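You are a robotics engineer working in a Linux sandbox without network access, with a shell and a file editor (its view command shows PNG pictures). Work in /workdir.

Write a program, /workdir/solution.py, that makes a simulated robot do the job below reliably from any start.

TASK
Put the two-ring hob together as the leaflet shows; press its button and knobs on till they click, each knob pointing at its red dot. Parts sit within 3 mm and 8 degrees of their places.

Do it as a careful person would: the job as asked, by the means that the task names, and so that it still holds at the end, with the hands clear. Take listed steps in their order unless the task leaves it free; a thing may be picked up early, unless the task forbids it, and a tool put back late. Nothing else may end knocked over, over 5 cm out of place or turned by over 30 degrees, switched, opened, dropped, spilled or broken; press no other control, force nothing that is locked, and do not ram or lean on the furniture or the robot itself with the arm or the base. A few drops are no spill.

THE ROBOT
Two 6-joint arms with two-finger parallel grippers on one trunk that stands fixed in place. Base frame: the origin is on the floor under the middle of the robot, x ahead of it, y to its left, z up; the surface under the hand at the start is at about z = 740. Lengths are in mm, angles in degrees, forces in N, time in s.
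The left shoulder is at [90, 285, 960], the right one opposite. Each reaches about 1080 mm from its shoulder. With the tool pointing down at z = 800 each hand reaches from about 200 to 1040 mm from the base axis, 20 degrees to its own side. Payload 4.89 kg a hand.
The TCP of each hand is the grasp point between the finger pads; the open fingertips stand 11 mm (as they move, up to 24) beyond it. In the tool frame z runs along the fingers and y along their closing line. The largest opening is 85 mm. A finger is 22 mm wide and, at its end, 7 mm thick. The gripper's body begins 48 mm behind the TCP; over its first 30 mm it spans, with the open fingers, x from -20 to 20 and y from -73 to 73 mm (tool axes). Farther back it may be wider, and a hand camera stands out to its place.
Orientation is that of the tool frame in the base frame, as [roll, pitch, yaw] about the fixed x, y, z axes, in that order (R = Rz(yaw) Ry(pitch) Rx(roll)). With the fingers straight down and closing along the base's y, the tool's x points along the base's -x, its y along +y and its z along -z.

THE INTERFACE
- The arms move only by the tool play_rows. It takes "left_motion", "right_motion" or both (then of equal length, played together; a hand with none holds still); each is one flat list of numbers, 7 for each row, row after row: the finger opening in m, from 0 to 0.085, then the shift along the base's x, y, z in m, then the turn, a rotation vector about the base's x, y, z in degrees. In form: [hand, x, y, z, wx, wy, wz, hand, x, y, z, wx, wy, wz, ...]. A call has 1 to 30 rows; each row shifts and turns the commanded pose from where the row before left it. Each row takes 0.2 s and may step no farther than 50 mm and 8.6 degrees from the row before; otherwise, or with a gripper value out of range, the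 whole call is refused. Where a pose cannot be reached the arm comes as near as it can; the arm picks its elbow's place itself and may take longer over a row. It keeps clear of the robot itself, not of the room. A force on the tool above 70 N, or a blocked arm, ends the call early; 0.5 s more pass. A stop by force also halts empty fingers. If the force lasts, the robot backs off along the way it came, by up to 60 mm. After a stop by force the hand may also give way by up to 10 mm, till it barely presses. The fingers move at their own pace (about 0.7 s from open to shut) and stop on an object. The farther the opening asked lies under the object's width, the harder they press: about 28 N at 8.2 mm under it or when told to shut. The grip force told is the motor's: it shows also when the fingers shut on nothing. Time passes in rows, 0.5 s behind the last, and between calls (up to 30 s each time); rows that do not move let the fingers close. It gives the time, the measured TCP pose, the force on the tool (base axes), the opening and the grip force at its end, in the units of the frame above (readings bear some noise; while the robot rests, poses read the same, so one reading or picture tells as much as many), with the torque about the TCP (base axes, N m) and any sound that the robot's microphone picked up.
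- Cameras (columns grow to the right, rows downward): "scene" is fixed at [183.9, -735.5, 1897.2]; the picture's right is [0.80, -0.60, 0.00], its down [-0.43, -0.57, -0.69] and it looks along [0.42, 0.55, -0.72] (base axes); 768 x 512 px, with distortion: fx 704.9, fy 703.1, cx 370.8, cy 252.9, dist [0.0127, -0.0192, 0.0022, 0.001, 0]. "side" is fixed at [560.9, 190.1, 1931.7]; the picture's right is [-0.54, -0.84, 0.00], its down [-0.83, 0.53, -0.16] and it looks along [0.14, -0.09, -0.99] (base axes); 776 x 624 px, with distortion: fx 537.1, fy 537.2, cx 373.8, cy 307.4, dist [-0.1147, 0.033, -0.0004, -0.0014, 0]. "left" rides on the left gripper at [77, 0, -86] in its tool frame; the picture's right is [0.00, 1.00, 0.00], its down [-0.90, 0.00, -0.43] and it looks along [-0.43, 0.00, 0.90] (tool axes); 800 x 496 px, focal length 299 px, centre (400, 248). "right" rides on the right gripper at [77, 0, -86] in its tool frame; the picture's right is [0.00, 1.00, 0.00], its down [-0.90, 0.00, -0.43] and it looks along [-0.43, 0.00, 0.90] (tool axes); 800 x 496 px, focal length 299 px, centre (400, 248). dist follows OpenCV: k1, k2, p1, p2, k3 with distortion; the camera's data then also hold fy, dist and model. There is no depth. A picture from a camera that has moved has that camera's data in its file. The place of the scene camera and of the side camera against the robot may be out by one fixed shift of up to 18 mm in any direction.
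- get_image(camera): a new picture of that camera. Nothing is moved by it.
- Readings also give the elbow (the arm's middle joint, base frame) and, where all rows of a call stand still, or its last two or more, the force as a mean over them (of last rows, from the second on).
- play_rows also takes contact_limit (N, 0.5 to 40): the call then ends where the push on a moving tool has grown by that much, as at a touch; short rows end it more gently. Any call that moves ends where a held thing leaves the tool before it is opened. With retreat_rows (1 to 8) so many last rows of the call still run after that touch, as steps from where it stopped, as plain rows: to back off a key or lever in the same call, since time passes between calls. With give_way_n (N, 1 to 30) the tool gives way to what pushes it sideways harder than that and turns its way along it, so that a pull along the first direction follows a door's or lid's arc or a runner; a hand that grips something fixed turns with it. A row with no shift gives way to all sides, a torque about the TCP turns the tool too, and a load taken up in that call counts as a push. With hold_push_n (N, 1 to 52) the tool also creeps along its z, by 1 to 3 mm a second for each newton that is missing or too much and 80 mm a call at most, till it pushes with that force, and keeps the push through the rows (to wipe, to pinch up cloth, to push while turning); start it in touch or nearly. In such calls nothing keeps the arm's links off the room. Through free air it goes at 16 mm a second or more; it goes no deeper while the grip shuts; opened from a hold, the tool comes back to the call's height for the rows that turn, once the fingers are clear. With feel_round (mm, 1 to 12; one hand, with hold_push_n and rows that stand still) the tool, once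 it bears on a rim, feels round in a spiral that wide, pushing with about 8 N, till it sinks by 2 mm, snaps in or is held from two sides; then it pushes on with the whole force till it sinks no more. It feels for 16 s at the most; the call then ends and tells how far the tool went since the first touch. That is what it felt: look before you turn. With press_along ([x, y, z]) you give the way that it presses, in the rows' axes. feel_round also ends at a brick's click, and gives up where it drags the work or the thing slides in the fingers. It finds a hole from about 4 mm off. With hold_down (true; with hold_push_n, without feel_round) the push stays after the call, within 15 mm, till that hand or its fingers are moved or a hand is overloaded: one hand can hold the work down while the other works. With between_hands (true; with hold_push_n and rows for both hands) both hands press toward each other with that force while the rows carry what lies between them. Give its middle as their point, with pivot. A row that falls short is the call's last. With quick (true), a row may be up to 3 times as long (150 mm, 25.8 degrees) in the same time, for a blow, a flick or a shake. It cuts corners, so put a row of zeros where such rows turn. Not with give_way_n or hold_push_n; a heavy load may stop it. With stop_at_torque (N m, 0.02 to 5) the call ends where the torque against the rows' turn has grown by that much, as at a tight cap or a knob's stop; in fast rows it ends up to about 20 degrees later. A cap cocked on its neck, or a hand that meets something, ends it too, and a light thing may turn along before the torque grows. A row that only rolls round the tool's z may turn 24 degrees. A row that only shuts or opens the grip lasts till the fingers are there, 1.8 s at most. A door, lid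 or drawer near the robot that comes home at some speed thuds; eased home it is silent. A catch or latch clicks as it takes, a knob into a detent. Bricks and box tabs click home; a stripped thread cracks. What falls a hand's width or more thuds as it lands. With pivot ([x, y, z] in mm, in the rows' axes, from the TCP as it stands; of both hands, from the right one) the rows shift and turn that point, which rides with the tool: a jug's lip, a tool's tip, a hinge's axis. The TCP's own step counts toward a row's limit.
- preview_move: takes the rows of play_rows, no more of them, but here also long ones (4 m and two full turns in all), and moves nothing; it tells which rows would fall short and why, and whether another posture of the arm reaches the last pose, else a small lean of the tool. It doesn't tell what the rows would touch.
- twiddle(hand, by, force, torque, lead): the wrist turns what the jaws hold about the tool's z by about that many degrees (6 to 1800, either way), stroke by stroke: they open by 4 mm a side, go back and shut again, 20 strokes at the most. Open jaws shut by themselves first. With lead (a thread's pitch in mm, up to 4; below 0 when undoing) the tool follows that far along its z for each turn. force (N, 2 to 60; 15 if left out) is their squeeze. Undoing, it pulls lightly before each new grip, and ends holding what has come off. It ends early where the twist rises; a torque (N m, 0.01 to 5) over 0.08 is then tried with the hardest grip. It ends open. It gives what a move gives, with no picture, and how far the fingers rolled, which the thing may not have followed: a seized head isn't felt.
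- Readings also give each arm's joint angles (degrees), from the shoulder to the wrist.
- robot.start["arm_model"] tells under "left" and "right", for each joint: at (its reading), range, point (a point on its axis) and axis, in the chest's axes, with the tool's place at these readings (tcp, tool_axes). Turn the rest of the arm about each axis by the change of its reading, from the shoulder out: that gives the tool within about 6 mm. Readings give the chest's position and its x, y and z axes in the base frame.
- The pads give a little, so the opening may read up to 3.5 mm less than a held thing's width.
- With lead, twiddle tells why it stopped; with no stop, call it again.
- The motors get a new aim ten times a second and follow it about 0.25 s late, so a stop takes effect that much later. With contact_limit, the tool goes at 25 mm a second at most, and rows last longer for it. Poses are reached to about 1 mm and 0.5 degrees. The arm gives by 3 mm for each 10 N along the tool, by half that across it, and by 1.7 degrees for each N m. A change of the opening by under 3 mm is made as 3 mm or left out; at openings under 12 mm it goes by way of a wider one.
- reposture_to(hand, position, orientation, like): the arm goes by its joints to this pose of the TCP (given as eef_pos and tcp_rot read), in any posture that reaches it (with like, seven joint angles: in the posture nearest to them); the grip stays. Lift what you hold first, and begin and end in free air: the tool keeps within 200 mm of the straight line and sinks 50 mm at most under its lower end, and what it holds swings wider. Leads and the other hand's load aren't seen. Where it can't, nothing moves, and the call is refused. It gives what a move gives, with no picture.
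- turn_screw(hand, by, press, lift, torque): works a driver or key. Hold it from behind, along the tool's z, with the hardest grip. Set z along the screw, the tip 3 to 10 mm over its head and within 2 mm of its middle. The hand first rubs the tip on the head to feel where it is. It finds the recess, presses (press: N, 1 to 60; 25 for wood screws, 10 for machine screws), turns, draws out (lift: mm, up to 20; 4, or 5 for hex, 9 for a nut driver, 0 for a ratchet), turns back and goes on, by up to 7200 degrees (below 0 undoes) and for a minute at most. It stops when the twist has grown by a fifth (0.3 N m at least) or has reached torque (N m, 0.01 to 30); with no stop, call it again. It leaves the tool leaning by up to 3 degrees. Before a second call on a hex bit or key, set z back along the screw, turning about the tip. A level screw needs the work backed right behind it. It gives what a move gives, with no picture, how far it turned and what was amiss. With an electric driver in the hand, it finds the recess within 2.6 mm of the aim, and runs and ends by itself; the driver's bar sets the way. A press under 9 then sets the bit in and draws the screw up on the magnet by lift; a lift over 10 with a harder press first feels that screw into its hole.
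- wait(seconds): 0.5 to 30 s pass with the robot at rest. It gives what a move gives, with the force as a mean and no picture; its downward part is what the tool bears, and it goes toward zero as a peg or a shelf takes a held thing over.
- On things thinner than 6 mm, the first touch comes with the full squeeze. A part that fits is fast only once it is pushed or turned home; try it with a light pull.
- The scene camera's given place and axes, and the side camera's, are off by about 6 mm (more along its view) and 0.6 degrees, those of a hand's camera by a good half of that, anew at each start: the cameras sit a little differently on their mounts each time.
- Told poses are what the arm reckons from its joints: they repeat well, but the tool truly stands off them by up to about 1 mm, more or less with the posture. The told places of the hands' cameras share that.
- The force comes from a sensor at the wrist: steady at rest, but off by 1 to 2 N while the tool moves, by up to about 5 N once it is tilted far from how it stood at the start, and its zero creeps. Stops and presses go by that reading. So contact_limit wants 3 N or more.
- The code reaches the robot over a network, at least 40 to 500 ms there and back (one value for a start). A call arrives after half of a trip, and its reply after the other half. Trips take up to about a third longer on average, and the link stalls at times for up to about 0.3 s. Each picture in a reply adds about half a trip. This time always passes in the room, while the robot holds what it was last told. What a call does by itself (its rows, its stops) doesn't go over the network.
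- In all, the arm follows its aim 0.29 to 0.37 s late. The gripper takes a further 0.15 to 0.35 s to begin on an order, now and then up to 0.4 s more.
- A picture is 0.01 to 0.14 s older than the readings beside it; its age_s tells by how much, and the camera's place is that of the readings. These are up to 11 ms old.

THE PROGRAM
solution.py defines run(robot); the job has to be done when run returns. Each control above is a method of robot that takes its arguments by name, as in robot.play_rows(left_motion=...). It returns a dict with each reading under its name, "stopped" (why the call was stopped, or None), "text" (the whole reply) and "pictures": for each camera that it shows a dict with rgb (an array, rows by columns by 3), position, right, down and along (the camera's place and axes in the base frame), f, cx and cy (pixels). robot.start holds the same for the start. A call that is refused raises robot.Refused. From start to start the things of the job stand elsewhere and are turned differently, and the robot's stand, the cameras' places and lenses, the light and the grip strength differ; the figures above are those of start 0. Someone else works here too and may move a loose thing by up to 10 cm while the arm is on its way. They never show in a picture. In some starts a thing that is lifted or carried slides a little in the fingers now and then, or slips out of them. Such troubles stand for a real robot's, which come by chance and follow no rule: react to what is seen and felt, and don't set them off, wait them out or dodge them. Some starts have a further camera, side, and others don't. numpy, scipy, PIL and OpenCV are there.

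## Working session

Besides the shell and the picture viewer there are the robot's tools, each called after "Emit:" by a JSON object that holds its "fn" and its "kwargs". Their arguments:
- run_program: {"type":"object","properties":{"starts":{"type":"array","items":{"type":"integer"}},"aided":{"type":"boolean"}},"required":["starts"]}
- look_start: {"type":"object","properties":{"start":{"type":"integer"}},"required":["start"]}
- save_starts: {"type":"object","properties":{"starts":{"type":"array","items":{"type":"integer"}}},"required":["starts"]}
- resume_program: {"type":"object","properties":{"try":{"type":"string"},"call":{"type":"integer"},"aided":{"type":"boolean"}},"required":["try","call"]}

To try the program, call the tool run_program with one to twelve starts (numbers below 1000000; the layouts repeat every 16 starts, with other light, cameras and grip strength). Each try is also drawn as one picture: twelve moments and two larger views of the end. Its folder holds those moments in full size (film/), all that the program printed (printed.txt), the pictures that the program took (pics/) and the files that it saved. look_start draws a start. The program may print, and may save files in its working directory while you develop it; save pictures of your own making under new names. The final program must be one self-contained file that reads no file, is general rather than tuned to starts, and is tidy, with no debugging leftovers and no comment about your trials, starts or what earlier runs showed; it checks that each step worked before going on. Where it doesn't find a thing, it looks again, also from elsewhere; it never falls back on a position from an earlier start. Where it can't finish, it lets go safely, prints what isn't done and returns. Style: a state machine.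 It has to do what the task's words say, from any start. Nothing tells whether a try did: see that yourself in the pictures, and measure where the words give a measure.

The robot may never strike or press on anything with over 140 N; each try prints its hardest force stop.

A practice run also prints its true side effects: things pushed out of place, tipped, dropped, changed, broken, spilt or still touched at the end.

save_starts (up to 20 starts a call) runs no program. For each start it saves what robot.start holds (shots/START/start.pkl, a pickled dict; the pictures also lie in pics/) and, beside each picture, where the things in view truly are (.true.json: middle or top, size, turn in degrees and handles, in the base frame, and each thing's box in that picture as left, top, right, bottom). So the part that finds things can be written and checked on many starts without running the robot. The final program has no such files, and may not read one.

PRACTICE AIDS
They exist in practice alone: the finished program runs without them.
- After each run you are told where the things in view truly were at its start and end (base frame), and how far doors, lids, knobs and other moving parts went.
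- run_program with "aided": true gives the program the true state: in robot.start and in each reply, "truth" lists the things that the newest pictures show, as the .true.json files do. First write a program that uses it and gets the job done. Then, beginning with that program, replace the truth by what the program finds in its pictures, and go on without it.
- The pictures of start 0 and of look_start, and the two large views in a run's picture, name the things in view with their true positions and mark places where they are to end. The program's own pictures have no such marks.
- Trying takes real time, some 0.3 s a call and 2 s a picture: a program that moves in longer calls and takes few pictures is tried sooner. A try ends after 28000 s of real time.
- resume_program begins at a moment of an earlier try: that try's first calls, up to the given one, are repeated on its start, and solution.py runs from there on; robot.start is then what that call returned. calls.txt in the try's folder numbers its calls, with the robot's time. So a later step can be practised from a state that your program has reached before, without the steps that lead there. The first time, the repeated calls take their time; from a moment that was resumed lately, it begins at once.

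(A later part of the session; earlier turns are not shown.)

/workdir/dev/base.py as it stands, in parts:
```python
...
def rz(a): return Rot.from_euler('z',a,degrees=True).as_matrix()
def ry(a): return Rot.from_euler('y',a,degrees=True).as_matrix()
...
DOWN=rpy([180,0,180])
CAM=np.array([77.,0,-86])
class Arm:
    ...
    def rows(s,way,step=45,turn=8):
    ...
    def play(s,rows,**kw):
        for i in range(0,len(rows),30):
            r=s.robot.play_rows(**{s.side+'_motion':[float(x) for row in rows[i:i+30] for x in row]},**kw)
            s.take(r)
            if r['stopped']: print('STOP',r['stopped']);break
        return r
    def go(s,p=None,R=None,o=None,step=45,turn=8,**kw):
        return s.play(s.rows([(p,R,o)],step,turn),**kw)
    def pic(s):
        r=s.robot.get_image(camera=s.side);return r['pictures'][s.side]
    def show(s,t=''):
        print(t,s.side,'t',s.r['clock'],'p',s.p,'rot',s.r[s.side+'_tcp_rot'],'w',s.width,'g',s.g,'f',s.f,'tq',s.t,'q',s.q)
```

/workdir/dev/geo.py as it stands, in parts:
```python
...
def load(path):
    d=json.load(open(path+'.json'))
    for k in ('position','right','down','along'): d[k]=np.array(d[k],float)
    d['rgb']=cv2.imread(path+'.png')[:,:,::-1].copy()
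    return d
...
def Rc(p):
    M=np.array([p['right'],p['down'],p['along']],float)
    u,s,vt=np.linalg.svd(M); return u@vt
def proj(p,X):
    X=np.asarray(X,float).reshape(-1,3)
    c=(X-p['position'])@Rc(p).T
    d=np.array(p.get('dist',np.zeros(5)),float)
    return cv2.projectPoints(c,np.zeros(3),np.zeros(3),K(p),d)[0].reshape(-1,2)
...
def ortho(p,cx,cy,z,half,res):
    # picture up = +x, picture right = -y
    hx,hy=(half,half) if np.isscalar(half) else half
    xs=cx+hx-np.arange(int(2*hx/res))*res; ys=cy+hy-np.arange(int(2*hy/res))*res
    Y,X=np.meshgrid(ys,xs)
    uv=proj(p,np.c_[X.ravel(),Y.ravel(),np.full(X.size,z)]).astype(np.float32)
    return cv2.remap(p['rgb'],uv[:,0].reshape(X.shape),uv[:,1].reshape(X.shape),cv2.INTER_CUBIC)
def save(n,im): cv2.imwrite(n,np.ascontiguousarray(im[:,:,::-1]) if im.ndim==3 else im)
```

View /workdir/v/leaf.png

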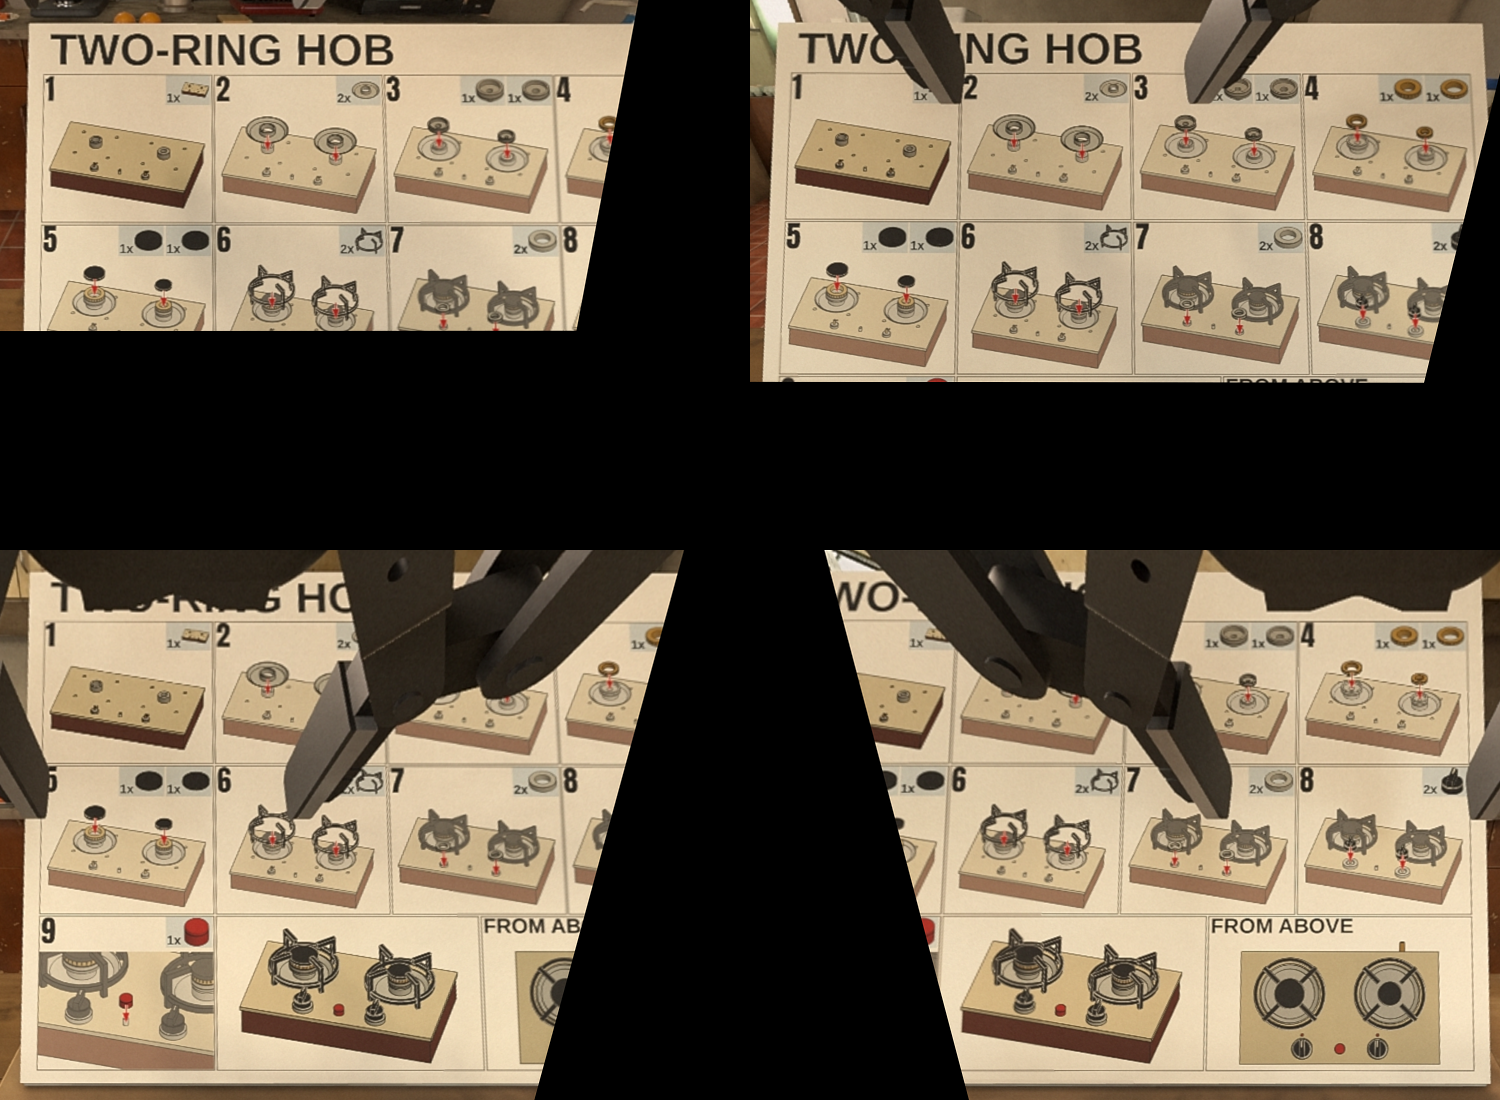

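```bash
cd /workdir/dev; cat > kin.py <<'E'
from base import *
class Kin:
    def __init__(s,start,side):
        m=start['arm_model'][side];keep=[i for i,a in enumerate(m['axis']) if np.linalg.norm(a)>.5]
        s.keep=keep
        C=np.array(start['chest axes']).T;c=np.array(start['chest position'])
        s.at=np.array(m['at'])[keep];s.range=np.array(m['range'])[keep]
        s.pt=np.array(m['point'])[keep]+c;s.ax=np.array(m['axis'])[keep];s.ax/=np.linalg.norm(s.ax,axis=1,keepdims=True)
        s.tcp=np.array(m['tcp'])+c;s.R0=Rot.from_matrix(np.array(m['tool_axes']).T).as_matrix()
    def fk(s,q):
        R=np.eye(3);t=np.zeros(3);P=[];A=[]
        for a,p,d in zip(s.ax,s.pt,np.radians(q-s.at)):
            P.append(R@p+t);A.append(R@a)
            Ri=cv2.Rodrigues(a*d)[0]
            t=t+R@(p-Ri@p);R=R@Ri
        return R@s.tcp+t,R@s.R0,np.array(P),np.array(A)
    def ik(s,p,R,q,it=60):
        q=np.array(q,float)
        for i in range(it):
            p0,R0,P,A=s.fk(q)
            e=np.r_[p-p0,300*cv2.Rodrigues(R@R0.T)[0].ravel()]
            n=np.linalg.norm(e)
            if n<.1: return q
            if n>150: e*=150/n
            J=np.r_[np.cross(A,p0-P).T,300*A.T]
            q+=np.degrees(np.linalg.solve(J.T@J+100*np.eye(6),J.T@e))
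            q[2]=max(q[2],1)
        return None
def tool(yaw,tilt,flip=True):
    return rz(yaw)@ry(-tilt)@DOWN@(rz(180) if flip else np.eye(3))
if __name__=='__main__':
    st=pickle.load(open('../shots/0/start.pkl','rb'))
    np.set_printoptions(precision=1,suppress=True,linewidth=150)
    for side,pts in (('left',[(1079,333,755),(943,95,835),(943,-85,835),(893,-185,835),(600,300,750),(480,140,750)]),('right',[(1069,-294,755),(893,195,835),(1025,-178,750)])):
        k=Kin(st,side)
        for p in pts:
            p=np.array(p,float);b=k.pt[0];az=np.degrees(np.arctan2(p[1]-b[1],p[0]-b[0]))
            print(side,p,az)
            for tilt in (15,25,30,35,40):
                for dy in (-20,0,20):
                    q0=k.at.copy();q0[5]=170
                    q=k.ik(p,tool(az+dy,tilt),q0)
                    if q is not None: print('   ',tilt,dy,q)
E
python3 kin.py
```

```text
left [1079.  333.  755.] -4.868314766793709
    30 -20 [ -6.2  86.3  13.5 126.1  75.  152.4]
    30 0 [ -3.7  84.2  18.8 132.7  85.7 172.6]
    30 20 [ -1.   88.3  10.1 127.6  97.  192.3]
    35 -20 [ -6.8  82.8  23.7 137.3  72.5 153.2]
    35 0 [ -3.9  81.5  27.3 143.5  85.  172.8]
    35 20 [ -0.7  84.3  21.3 139.7  98.2 191.9]
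    40 -20 [ -7.4  81.5  29.5 146.3  69.9 154.2]
    40 0 [ -4.   80.5  32.6 152.8  84.3 173.2]
    40 20 [ -0.4  83.   27.  149.1  99.4 191.4]
left [943.  95. 835.] -20.193283227311333
    15 -20 [ 10.1  66.9  34.9 114.9  82.5 150.7]
    15 0 [ 11.4  66.3  36.6 117.7  87.7 171.5]
    15 20 [ 12.8  67.2  34.8 116.6  93.2 192.2]
    25 -20 [  8.7  62.2  48.8 132.7  77.2 151. ]
    25 0 [ 11.   61.7  50.6 137.   86.1 171.6]
    25 20 [ 13.4  62.8  48.3 135.5  95.6 192. ]
    30 -20 [  8.   61.   53.9 140.9  74.6 151.4]
    30 0 [ 10.8  60.6  55.6 145.9  85.3 171.8]
    30 20 [ 13.7  61.8  53.1 144.2  96.7 191.8]
    35 -20 [  7.3  60.5  58.  148.9  71.9 152.1]
    35 0 [ 10.6  60.1  59.7 154.5  84.5 172.1]
    35 20 [ 14.   61.4  57.  152.6  97.9 191.4]
    40 -20 [  6.7  60.5  61.3 156.7  69.2 153.1]
    40 0 [ 10.4  60.2  63.  162.8  83.7 172.4]
    40 20 [ 14.3  61.5  60.1 160.7  99.  190.9]
left [943. -85. 835.] -29.753265124927566
    25 0 [ 21.3  83.3   6.4 114.4  86.4 172.3]
    30 -20 [ 18.6  78.   19.1 123.3  75.  152.4]
    30 0 [ 21.1  76.2  23.5 129.4  85.7 172.5]
    30 20 [ 23.8  79.2  17.2 125.6  97.  192.3]
    35 -20 [ 18.   74.8  28.3 133.9  72.4 153.1]
    35 0 [ 21.   73.6  31.7 140.   85.  172.8]
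    35 20 [ 24.1  76.   26.6 136.8  98.2 191.9]
    40 -20 [ 17.4  73.3  34.4 143.   69.9 154.1]
    40 0 [ 20.8  72.4  37.3 149.4  84.3 173.1]
    40 20 [ 24.4  74.6  32.5 146.2  99.4 191.3]
left [ 893. -185.  835.] -35.97827149716662
    30 0 [ 27.5  81.7  12.2 123.6  85.8 172.6]
    35 -20 [ 24.4  78.8  20.1 129.7  72.5 153.3]
    35 0 [ 27.3  77.1  24.5 136.3  85.  172.9]
    35 20 [ 30.4  80.4  17.5 132.   98.2 191.9]
    40 -20 [ 23.8  76.5  27.8 139.7  70.  154.3]
    40 0 [ 27.1  75.2  31.4 146.3  84.3 173.2]
    40 20 [ 30.7  78.   25.5 142.5  99.4 191.4]
left [600. 300. 750.] -12.506340979781237
    15 -20 [ -5.7  31.5 125.  168.3  80.8 142.8]
    15 0 [ -3.4  31.9 125.5 171.9  85.9 164.6]
    15 20 [ -0.7  32.3 124.8 172.   91.7 186.5]
    25 -20 [ -8.9  33.8 130.3 183.3  73.8 141.4]
    25 0 [ -4.8  34.9 130.9 189.8  82.8 164.2]
    25 20 [ -0.1  35.5 129.6 189.9  93.1 186.7]
    30 -20 [-10.6  35.8 132.4 191.1  70.  141. ]
    30 0 [ -5.6  37.3 133.1 199.1  81.1 164.2]
    30 20 [  0.2  37.9 131.4 199.1  93.8 186.7]
    35 -20 [-12.3  38.5 134.2 199.2  66.2 140.9]
    35 0 [ -6.4  40.4 134.7 208.7  79.3 164.3]
    35 20 [  0.5  41.  132.8 208.5  94.6 186.6]
    40 -20 [-14.   41.8 135.6 207.3  62.2 141.1]
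    40 0 [ -7.2  44.1 135.9 218.3  77.5 164.7]
    40 20 [  0.9  44.5 133.6 217.8  95.4 186.4]
left [480. 140. 750.] -33.66488118570941
    15 -20 [ 13.4  28.2 132.9 172.6  80.4 140.7]
    15 0 [ 16.   28.8 133.4 176.6  85.5 162.9]
    15 20 [ 18.9  29.3 132.7 176.9  91.4 185.1]
    25 -20 [  9.7  31.4 138.1 188.   72.9 138.8]
    25 0 [ 14.2  32.9 138.7 195.3  81.9 162.2]
    25 20 [ 19.5  33.5 137.4 195.8  92.4 185.3]
    30 -20 [  7.7  34.  140.3 196.1  68.9 138.1]
    30 0 [ 13.2  36.1 140.8 205.3  79.9 162.1]
    30 20 [ 19.8  36.7 139.1 205.6  93.  185.3]
    35 -20 [  5.6  37.4 142.  204.5  64.7 137.7]
    35 0 [ 12.2  40.1 142.4 215.5  77.9 162.1]
    35 20 [ 20.1  40.5 140.3 215.6  93.7 185.3]
    40 -20 [  3.5  41.4 143.3 213.   60.4 137.4]
    40 0 [ 11.1  44.7 143.5 225.9  75.7 162.3]
    40 20 [ 20.4  44.8 141.  225.6  94.3 185.2]
right [1069. -294.  755.] 7.128510420095971
    25 0 [ -1.3  87.7   8.9 121.3  86.5 172.4]
    30 -20 [  1.2  85.1  16.8 131.1  97.  192.3]
    30 0 [ -1.5  82.1  23.2 135.   85.7 172.5]
    30 20 [ -4.   83.6  19.2 129.1  75.  152.4]
    35 -20 [  1.5  82.5  25.1 141.7  98.2 191.9]
    35 0 [ -1.6  80.   30.5 145.2  85.  172.8]
    35 20 [ -4.6  81.1  27.4 139.2  72.4 153.1]
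    40 -20 [  1.8  81.5  30.2 150.8  99.4 191.3]
    40 0 [ -1.8  79.2  35.4 154.2  84.3 173.1]
    40 20 [ -5.2  80.1  32.6 148.   69.9 154.1]
right [893. 195. 835.] 36.443894002989126
    35 -20 [ 31.   84.1   9.8 128.   98.3 192. ]
    35 0 [ 27.9  79.3  19.9 133.9  85.1 173. ]
    35 20 [ 25.   81.7  14.  126.6  72.6 153.4]
    40 -20 [ 31.2  80.1  21.  140.1  99.4 191.4]
    40 0 [ 27.7  76.8  27.9 144.5  84.4 173.3]
    40 20 [ 24.4  78.4  23.8 137.6  70.1 154.4]
right [1025. -178.  750.] 14.087916632924824
    25 -20 [  7.8  80.8  24.  129.2  95.7 192.4]
    25 0 [  5.5  78.9  28.1 131.7  86.4 172.2]
    25 20 [  3.3  79.9  25.3 127.   77.5 151.6]
    30 -20 [  8.1  78.5  31.5 139.2  96.9 192.1]
    30 0 [  5.3  76.7  35.3 141.8  85.6 172.4]
    30 20 [  2.7  77.5  32.9 136.6  74.9 152.1]
    35 -20 [  8.3  77.5  36.6 148.2  98.1 191.8]
    35 0 [  5.1  75.7  40.5 150.9  84.9 172.6]
    35 20 [  2.1  76.4  38.2 145.3  72.3 152.9]
    40 -20 [  8.6  77.3  40.2 156.6  99.3 191.2]
    40 0 [  4.9  75.5  44.2 159.4  84.1 172.9]
    40 20 [  1.4  76.1  42.  153.3  69.7 153.9]
```

```bash
cd /workdir; cat >> dev/base.py <<'E'
def roll(A,deg):
    n=int(np.ceil(abs(deg)/23));z=A.R[:,2]*deg/n
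    return A.play([[A.open/1000,0,0,0,*z]]*n)
E
cat > solution.py <<'E'
import sys; sys.path.insert(0,'/workdir/dev')
from kin import *
def run(robot):
    L=Arm(robot,'left');R=Arm(robot,'right')
    R.go([450,-500,1050])
    L.go([600,300,1000])
    r=L.go(R=rz(-150)@DOWN);L.show()
    if abs(L.q[6])<100 or L.q[6]<0: print('other way')
    def view(A,c,tilt,dist,off=-20):
        c=np.array(c,float);sg=1 if A is L else -1
        az=np.degrees(np.arctan2(c[1]-420*sg,c[0]-60))+off*sg
        T=tool(az,tilt);d=T@np.array([-.33,0,.944])
        p=c-d*dist-T@CAM
        A.play(A.rows([(np.r_[A.p[:2],max(A.p[2],900)],None,None),(np.r_[p[:2],max(p[2],900)],T,None),(p,T,None)]));A.show(str(c));A.pic()
    for c,d in [((604,486,750),150),((805,452,780),190),((855,315,755),130),((659,355,750),130),((555,225,750),130),((478,142,745),130),((565,113,755),135),((516,38,750),130),((740,145,815),150),((650,110,810),140),((740,-35,815),150)]:
        view(L,c,25,d+10)
        view(L,c,60,d+25)
    view(L,(721,55,805),25,300)
E
```

```text
(no output)
```

Emit:
{"fn": "run_program", "kwargs": {"starts": [6]}}

```text
start 6: the program ran to its end; ended at 48 s after 49 calls; force stops 0; side effects: none; picture: runs/003_start6/film.png
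truly, at the start (base frame, mm): drip dish middle [604.0, 486.0, 747.0], turned -157.0 degrees; large burner middle [874.0, -266.0, 753.0], turned 31.0 degrees; large flame ring middle [659.0, 355.0, 747.0], turned -110.0 degrees; large burner cap middle [544.0, -234.0, 747.0], turned -58.0 degrees; pan support middle [805.0, 452.0, 775.0], turned -87.0 degrees; knob collar middle [478.0, 142.0, 744.0], turned 0.0 degrees; drip dish middle [592.0, -353.0, 747.0], turned -177.0 degrees; small burner middle [855.0, 315.0, 753.0], turned 100.0 degrees; small flame ring middle [763.0, -216.0, 747.0], turned -9.0 degrees; small burner cap middle [555.0, 225.0, 747.0], turned 25.0 degrees; pan support middle [748.0, -337.0, 775.0], turned -91.0 degrees; knob collar middle [550.0, -135.0, 744.0], turned -19.0 degrees; gas knob middle [565.0, 113.0, 754.0], turned 176.0 degrees; gas knob middle [523.0, -46.0, 754.0], turned 149.0 degrees; igniter button middle [516.0, 38.0, 748.0], turned 30.0 degrees; two-ring hob middle [721.0, 55.0, 786.0], turned -90.0 degrees
truly, at the end (base frame, mm): drip dish middle [604.0, 486.0, 747.0], turned -157.0 degrees; large burner middle [874.0, -266.0, 753.0], turned 31.0 degrees; large flame ring middle [659.0, 355.0, 747.0], turned -110.0 degrees; large burner cap middle [544.0, -234.0, 747.0], turned -58.0 degrees; pan support middle [805.0, 452.0, 775.0], turned -87.0 degrees; knob collar middle [478.0, 142.0, 744.0], turned 0.0 degrees; drip dish middle [592.0, -353.0, 747.0], turned -177.0 degrees; small burner middle [855.0, 315.0, 753.0], turned 100.0 degrees; small flame ring middle [763.0, -216.0, 747.0], turned -9.0 degrees; small burner cap middle [555.0, 225.0, 747.0], turned 25.0 degrees; pan support middle [748.0,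 -337.0, 775.0], turned -91.0 degrees; knob collar middle [550.0, -135.0, 744.0], turned -19.0 degrees; gas knob middle [565.0, 113.0, 754.0], turned 176.0 degrees; gas knob middle [523.0, -46.0, 754.0], turned 149.0 degrees; igniter button middle [516.0, 38.0, 748.0], turned 30.0 degrees; two-ring hob middle [721.0, 55.0, 786.0], turned -90.0 degrees
0, 88.8, -175.1]
[555. 225. 750.] left t 25.3 p [594. 363. 956.] rot [177.5, -13.4, 13.8] w 85.1 g 0.1 f [-1.   0.6  0.9] tq [-0.09 -0.11  0.  ] q [-9.0, 5.0, 0.0, 118.3, 136.9, 88.6, -175.3]
[478. 142. 745.] left t 27.2 p [593.4 360.6 955.1] rot [177.5, -13.4, 13.8] w 85.1 g 0.0 f [-0.9 -0.5  1.4] tq [ 0.05 -0.08  0.04] q [-8.7, 5.1, 0.0, 118.4, 137.0, 88.7, -175.1]
[478. 142. 745.] left t 28.8 p [591.5 357.  954.1] rot [177.1, -14.2, 13.6] w 85.1 g 0.1 f [-0.2  0.8  1.1] tq [-0.11 -0.01 -0.02] q [-8.5, 4.7, 0.0, 119.4, 138.5, 88.3, -175.1]
[565. 113. 755.] left t 30.5 p [590.4 353.2 954.2] rot [177.1, -14.2, 13.1] w 85.1 g 0.0 f [-0.7  0.3  1. ] tq [-0.07 -0.08  0.  ] q [-8.1, 4.6, 0.0, 119.5, 138.5, 88.3, -175.2]
[565. 113. 755.] left t 32.2 p [589.6 349.8 953.2] rot [177.4, -14.8, 12.5] w 85.1 g 0.1 f [-0.5  0.9  1.6] tq [-0.13 -0.01 -0.02] q [-7.6, 4.6, 0.0, 120.1, 139.6, 88.6, -175.3]
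[516.  38. 750.] left t 33.8 p [588.5 345.6 952.2] rot [177.1, -15.3, 12.1] w 85.1 g 0.1 f [-1.   0.2  1.3] tq [-0.03 -0.08  0.01] q [-7.3, 4.5, 0.0, 120.6, 140.5, 88.4, -175.4]
[516.  38. 750.] left t 35.5 p [587.4 339.4 952.2] rot [176.9, -15.8, 11.6] w 85.1 g 0.1 f [-1.1 -0.3  1.3] tq [ 0.02 -0.11  0.02] q [-6.7, 4.3, 0.0, 121.0, 141.3, 88.3, -175.3]
[740. 145. 815.] left t 37.1 p [590.  335.9 950.2] rot [176.9, -15.7, 11.1] w 85.1 g 0.0 f [-0.8  0.2  1.6] tq [-0.05 -0.08  0.  ] q [-6.3, 4.9, 0.0, 120.7, 141.5, 88.3, -175.3]
[740. 145. 815.] left t 38.8 p [591.3 332.6 950.2] rot [176.7, -16.3, 10.7] w 85.1 g 0.1 f [-1.   0.5  1.9] tq [-0.09 -0.1  -0.02] q [-6.0, 5.0, 0.0, 120.8, 142.3, 88.0, -175.5]
[650. 110. 810.] left t 40.5 p [591.4 328.1 949.3] rot [176.7, -16.3, 10.7] w 85.1 g 0.1 f [ 0.1 -0.2  1.8] tq [-0.01  0.06  0.01] q [-5.4, 5.2, 0.0, 120.8, 142.5, 88.2, -175.0]
[650. 110. 810.] left t 42.1 p [591.9 325.3 948.3] rot [176.4, -17.1, 10.0] w 85.1 g 0.0 f [-0.3  0.6  1.2] tq [-0.1   0.   -0.01] q [-5.3, 5.2, 0.0, 121.4, 143.9, 87.8, -175.5]
[740. -35. 815.] left t 43.8 p [595.5 313.4 947.4] rot [176.9, -17.3, 8.8] w 85.1 g 0.0 f [-0.3  0.3  1.1] tq [-0.05 -0.01  0.01] q [-3.6, 6.1, 0.0, 120.6, 144.2, 88.4, -175.1]
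[740. -35. 815.] left t 45.5 p [598.9 301.6 945.5] rot [176.3, -18.7, 7.5] w 85.1 g 0.1 f [-0.5  0.4  1.1] tq [-0.07 -0.05 -0.01] q [-2.6, 6.8, 0.0, 121.1, 146.8, 87.9, -175.4]
[721.  55. 805.] left t 47.1 p [600.7 297.1 946.5] rot [176.1, -19.2, 7.0] w 85.1 g 0.0 f [ 0.  -0.3  1.1] tq [0.02 0.04 0.02] q [-2.2, 7.0, 0.0, 120.9, 147.3, 87.7, -175.4]
```

```bash
cd /workdir; sed -i 's/rz(-150)@DOWN/rz(150)@DOWN/; s/A.show(str(c));A.pic()/print(np.round(A.p-p),A.q[6]);A.pic()/' solution.py
```

```text
(no output)
```

Emit:
{"fn": "run_program", "kwargs": {"starts": [6]}}

```text
start 6: the program ran to its end; ended at 84 s after 49 calls; force stops 0; side effects: none; picture: runs/004_start6/film.png
truly, at the start (base frame, mm): drip dish middle [604.0, 486.0, 747.0], turned -157.0 degrees; large burner middle [874.0, -266.0, 753.0], turned 31.0 degrees; large flame ring middle [659.0, 355.0, 747.0], turned -110.0 degrees; large burner cap middle [544.0, -234.0, 747.0], turned -58.0 degrees; pan support middle [805.0, 452.0, 775.0], turned -87.0 degrees; knob collar middle [478.0, 142.0, 744.0], turned 0.0 degrees; drip dish middle [592.0, -353.0, 747.0], turned -177.0 degrees; small burner middle [855.0, 315.0, 753.0], turned 100.0 degrees; small flame ring middle [763.0, -216.0, 747.0], turned -9.0 degrees; small burner cap middle [555.0, 225.0, 747.0], turned 25.0 degrees; pan support middle [748.0, -337.0, 775.0], turned -91.0 degrees; knob collar middle [550.0, -135.0, 744.0], turned -19.0 degrees; gas knob middle [565.0, 113.0, 754.0], turned 176.0 degrees; gas knob middle [523.0, -46.0, 754.0], turned 149.0 degrees; igniter button middle [516.0, 38.0, 748.0], turned 30.0 degrees; two-ring hob middle [721.0, 55.0, 786.0], turned -90.0 degrees
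truly, at the end (base frame, mm): drip dish middle [604.0, 487.0, 747.0], turned -156.0 degrees; large burner middle [874.0, -266.0, 753.0], turned 31.0 degrees; large flame ring middle [659.0, 355.0, 747.0], turned -110.0 degrees; large burner cap middle [544.0, -234.0, 747.0], turned -58.0 degrees; pan support middle [804.0, 451.0, 775.0], turned -87.0 degrees; knob collar middle [478.0, 142.0, 744.0], turned 0.0 degrees; drip dish middle [592.0, -353.0, 747.0], turned -177.0 degrees; small burner middle [855.0, 315.0, 753.0], turned 100.0 degrees; small flame ring middle [763.0, -216.0, 747.0], turned -9.0 degrees; small burner cap middle [555.0, 225.0, 747.0], turned 25.0 degrees; pan support middle [748.0, -337.0, 775.0], turned -91.0 degrees; knob collar middle [550.0, -135.0, 744.0], turned -19.0 degrees; gas knob middle [565.0, 113.0, 754.0], turned 176.0 degrees; gas knob middle [523.0, -46.0, 754.0], turned 149.0 degrees; igniter button middle [516.0, 38.0, 748.0], turned 30.0 degrees; two-ring hob middle [721.0, 55.0, 786.0], turned -90.0 degrees
 left t 8.2 p [ 599.9  300.1 1000. ] rot [179.8, 0.0, -30.2] w 85.1 g 0.0 f [-0.3  0.   0.9] tq [-0.01 -0.03  0.02] q [-1.6, 9.4, 0.0, 101.0, 110.3, 89.9, 148.3]
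[-0. -1. -0.] 136.4
[-0.  1. 31.] 130.8
[-0. -0.  1.] 144.8
[ 1. -0. -1.] 149.2
[-1. -0.  0.] 146.6
[ 0. -0. 28.] 148.2
[  1.   2. -23.] 143.6
[-1. -2. -2.] 141.3
[-0.  0. -3.] 136.4
[ 0. -0. 13.] 131.1
[-1.  0. -0.] 132.9
[  2.  -2. 148.] 124.6
[-0. -0. -1.] 139.2
[0. 0. 0.] 140.2
[0. 0. 0.] 139.2
[ 1. -0. -0.] 141.1
[-1.  0.  0.] 144.7
[ 0. -0.  1.] 150.3
[ 0.  0. -1.] 142.7
[0. 0. 1.] 146.7
[-1. -0. -0.] 147.2
[ 1.  0. -1.] 153.8
[ 0. -1.  0.] 144.4
```

```bash
cd /workdir/dev; cat > mont.py <<'E'
import sys,glob,cv2,numpy as np
def mont(files,out,crop=None,cols=3,scale=1.0):
    ims=[]
    for f in files:
        im=cv2.imread(f)
        if crop: im=im[crop[1]:crop[3],crop[0]:crop[2]]
        im=cv2.resize(im,None,fx=scale,fy=scale,interpolation=cv2.INTER_CUBIC if scale>1 else cv2.INTER_AREA)
        cv2.putText(im,f.split('/')[-1][:-4],(3,14),0,.5,(0,255,0),1)
        ims.append(im)
    while len(ims)%cols: ims.append(0*ims[0])
    cv2.imwrite(out,np.vstack([np.hstack(ims[i:i+cols]) for i in range(0,len(ims),cols)]))
E
python3 -c "
from mont import *
f=sorted(glob.glob('../runs/004_start6/pics/*_left.png'))[1:]
print(len(f))
mont(f[:4],'../v/a.png',(200,60,600,460),2,1.7)
mont(f[4:16],'../v/b.png',(310,170,490,380),4,2.1)
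mont(f[16:],'../v/c.png',(200,60,600,460),3,1.3)
"
```

```text
23
```

View /workdir/v/a.png

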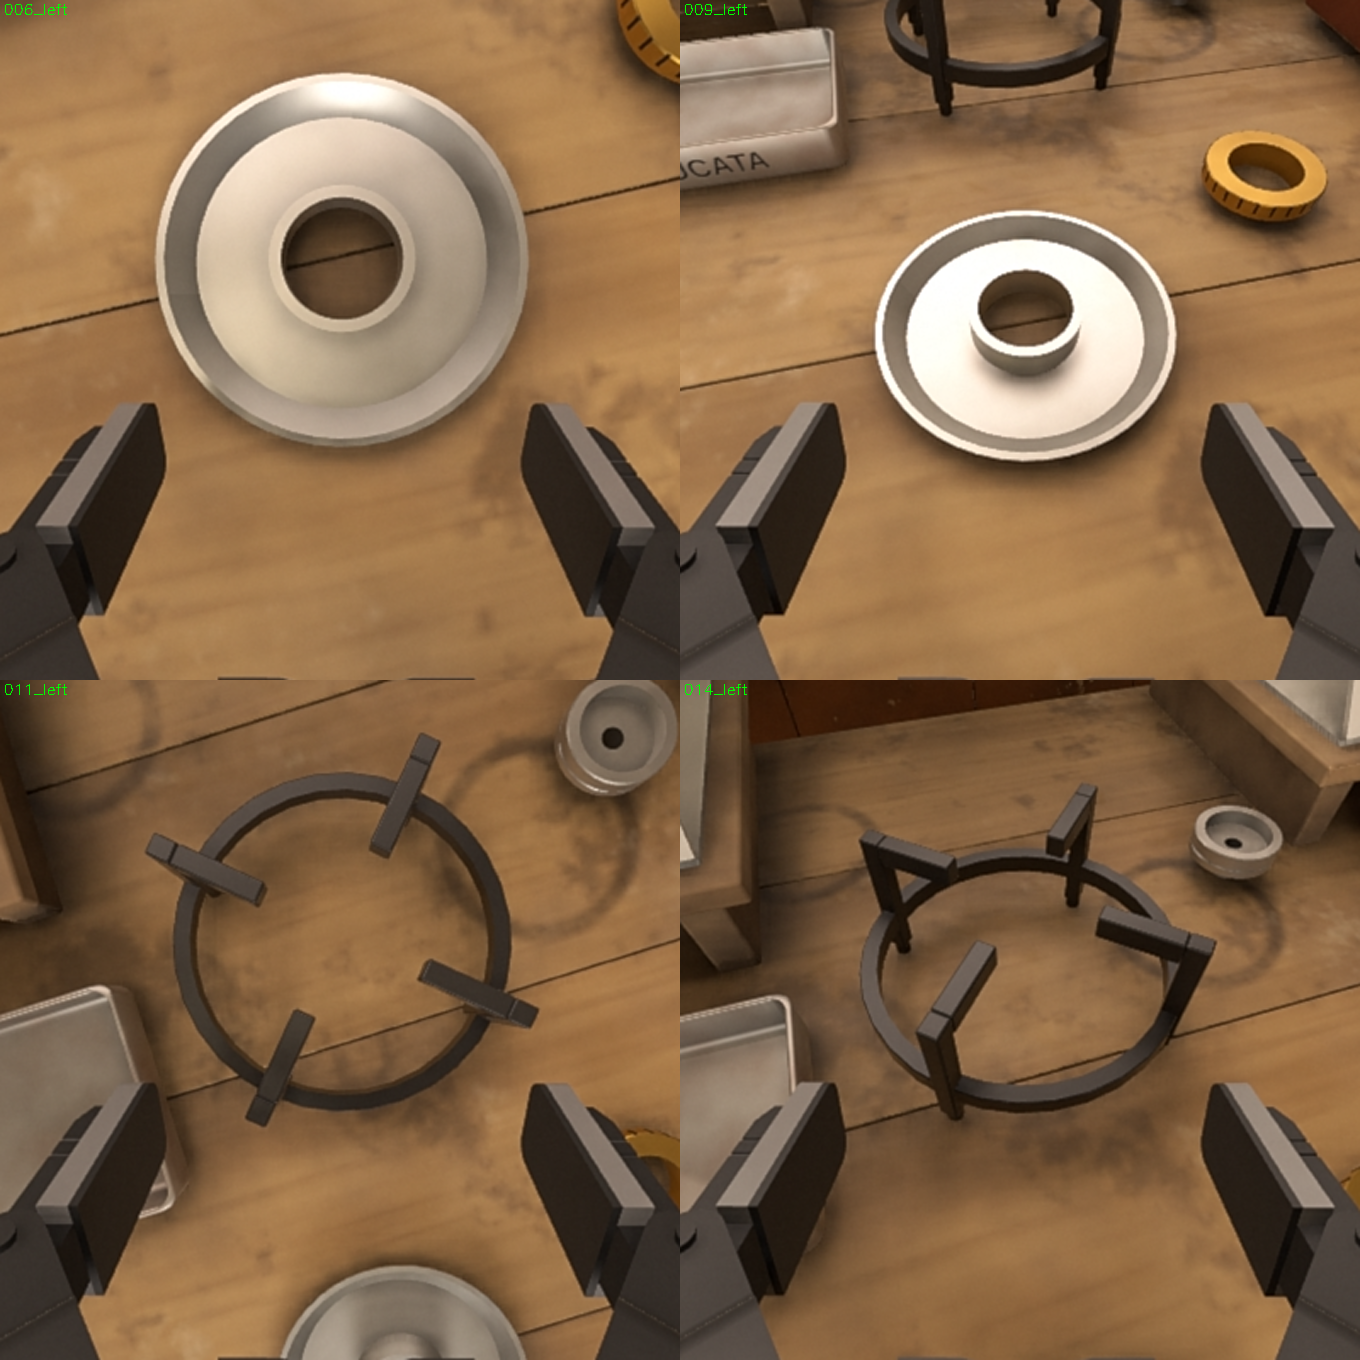

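View /workdir/v/b.png

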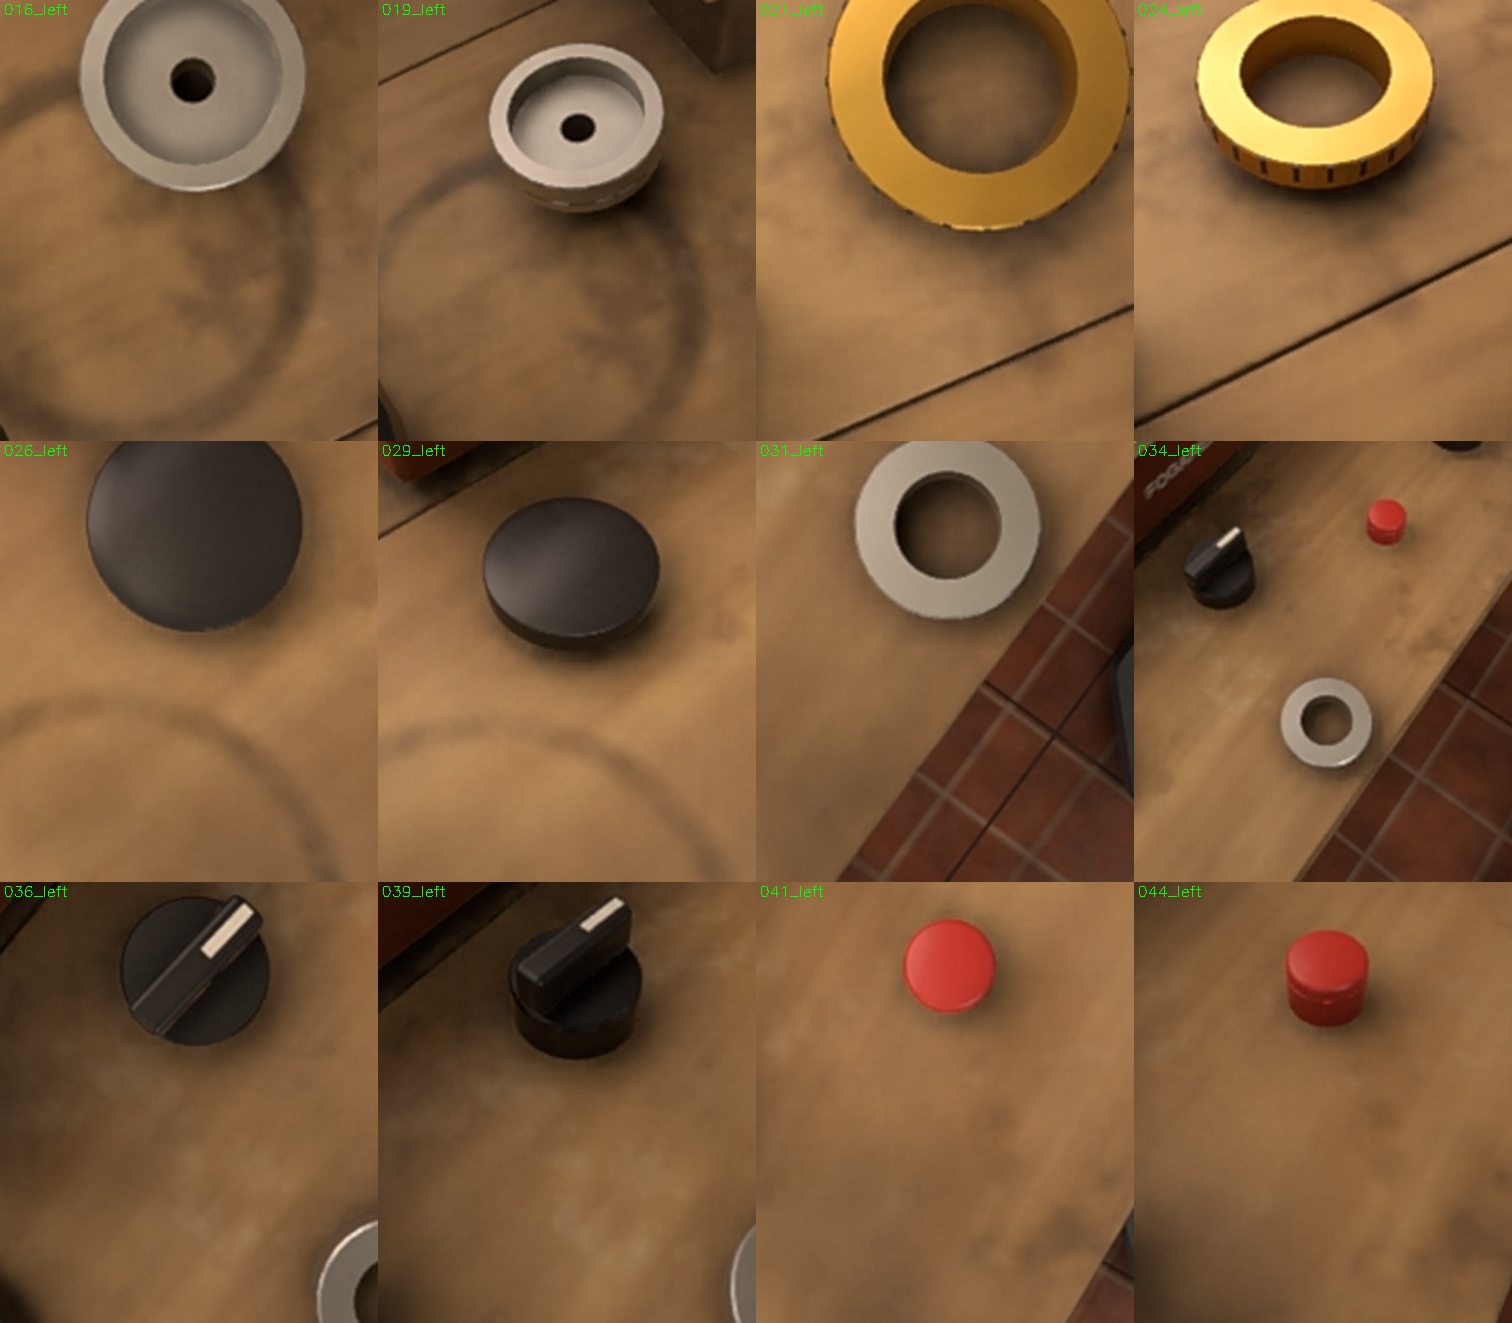

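View /workdir/v/c.png

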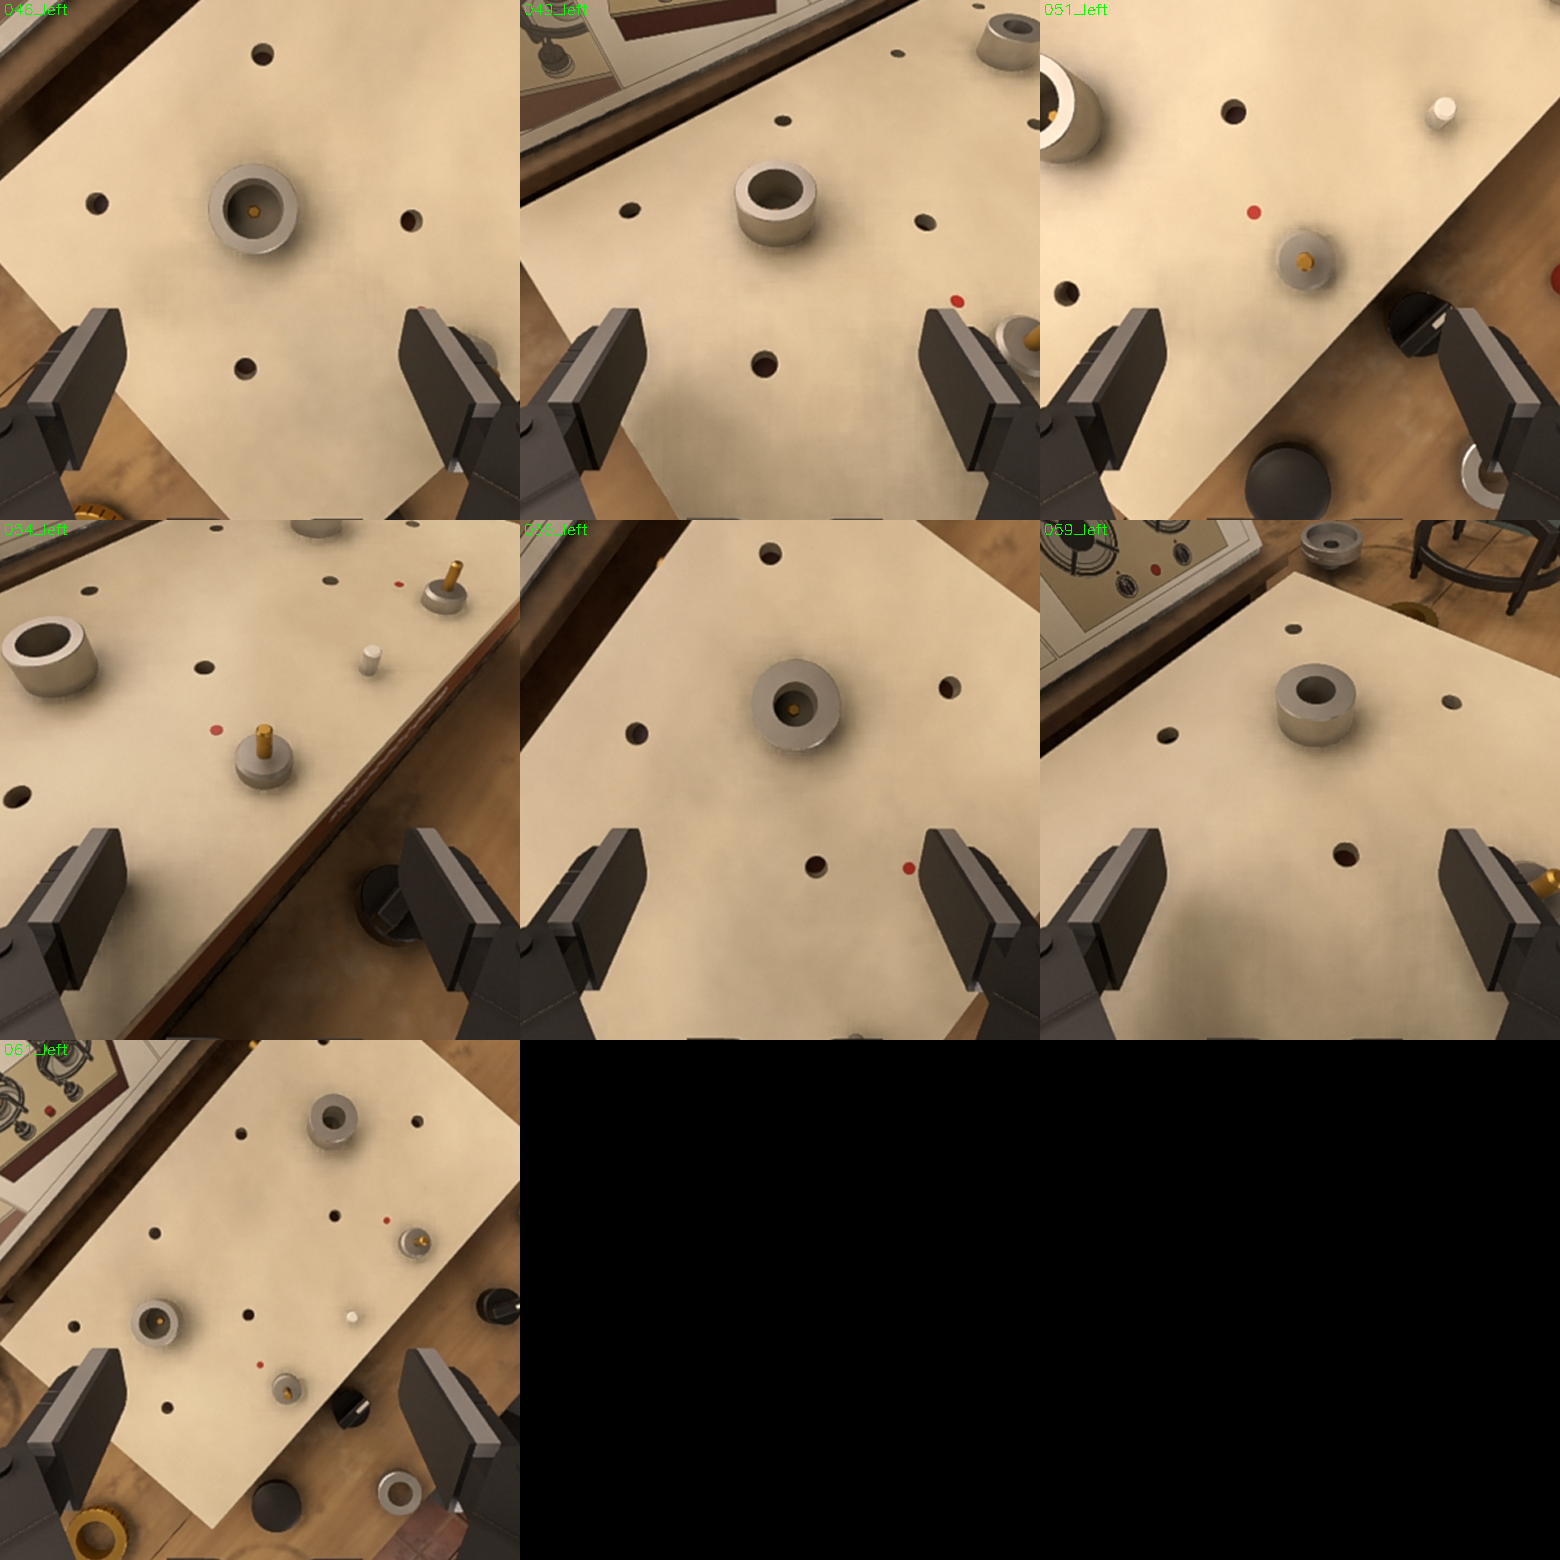

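```bash
cd /workdir/dev; cat > meas.py <<'E'
from geo import *
import glob
from scipy.optimize import least_squares
from scipy.ndimage import map_coordinates, gaussian_filter
np.set_printoptions(precision=2,suppress=True,linewidth=150)
def corr(p,d):
    R=Rc(p);q=dict(p);q['position']=p['position']+d[:3]@R
    R2=cv2.Rodrigues(np.radians(d[3:6]))[0].T@R
    q['right'],q['down'],q['along']=R2
    if len(d)>6:q['f']=p['f']*(1+d[6]/100)
    return q
def circ(c,r,n=48,a0=0,a1=360):
    a=np.radians(np.linspace(a0,a1,n,endpoint=False));return np.array(c)+r*np.c_[np.cos(a),np.sin(a),0*a]
def edges(p,c,r,w=3,n=48,sign=0):
    g=p.setdefault('g',gaussian_filter(p['rgb'].astype(float),(.7,.7,0)))
    u=proj(p,circ(c,r,n));t=np.roll(u,-1,0)-np.roll(u,1,0);nn=np.c_[t[:,1],-t[:,0]];nn/=np.linalg.norm(nn,axis=1,keepdims=True)
    if np.sum(nn*(u-u.mean(0)))<0: nn=-nn
    s=np.arange(-w-.5,w+.51,.25);P=u[:,None]+s[None,:,None]*nn[:,None]
    V=np.stack([map_coordinates(g[:,:,k],[P[...,1],P[...,0]],order=3,mode='nearest') for k in range(3)],-1)
    D=V[:,4:]-V[:,:-4];m=np.linalg.norm(D,axis=2) if sign==0 else sign*D.sum(2)/1.73
    i=np.clip(m.argmax(1),1,m.shape[1]-2);a,b,c_=[m[np.arange(n),i+k] for k in(-1,0,1)]
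    o=s[2:-2][i]+.25*np.clip(.5*(a-c_)/np.minimum(a-2*b+c_,-1e-6),-1,1)
    return u+o[:,None]*nn,b
if __name__=='__main__':
    P=[load(f[:-4]) for f in sorted(glob.glob('../runs/004_start6/pics/*_left.png'))[17:]]
    o=ortho(P[-1],721,55,800,(130,210),.3);save('../v/a.png',o)
E
python3 meas.py
```

```text
(no output)
```

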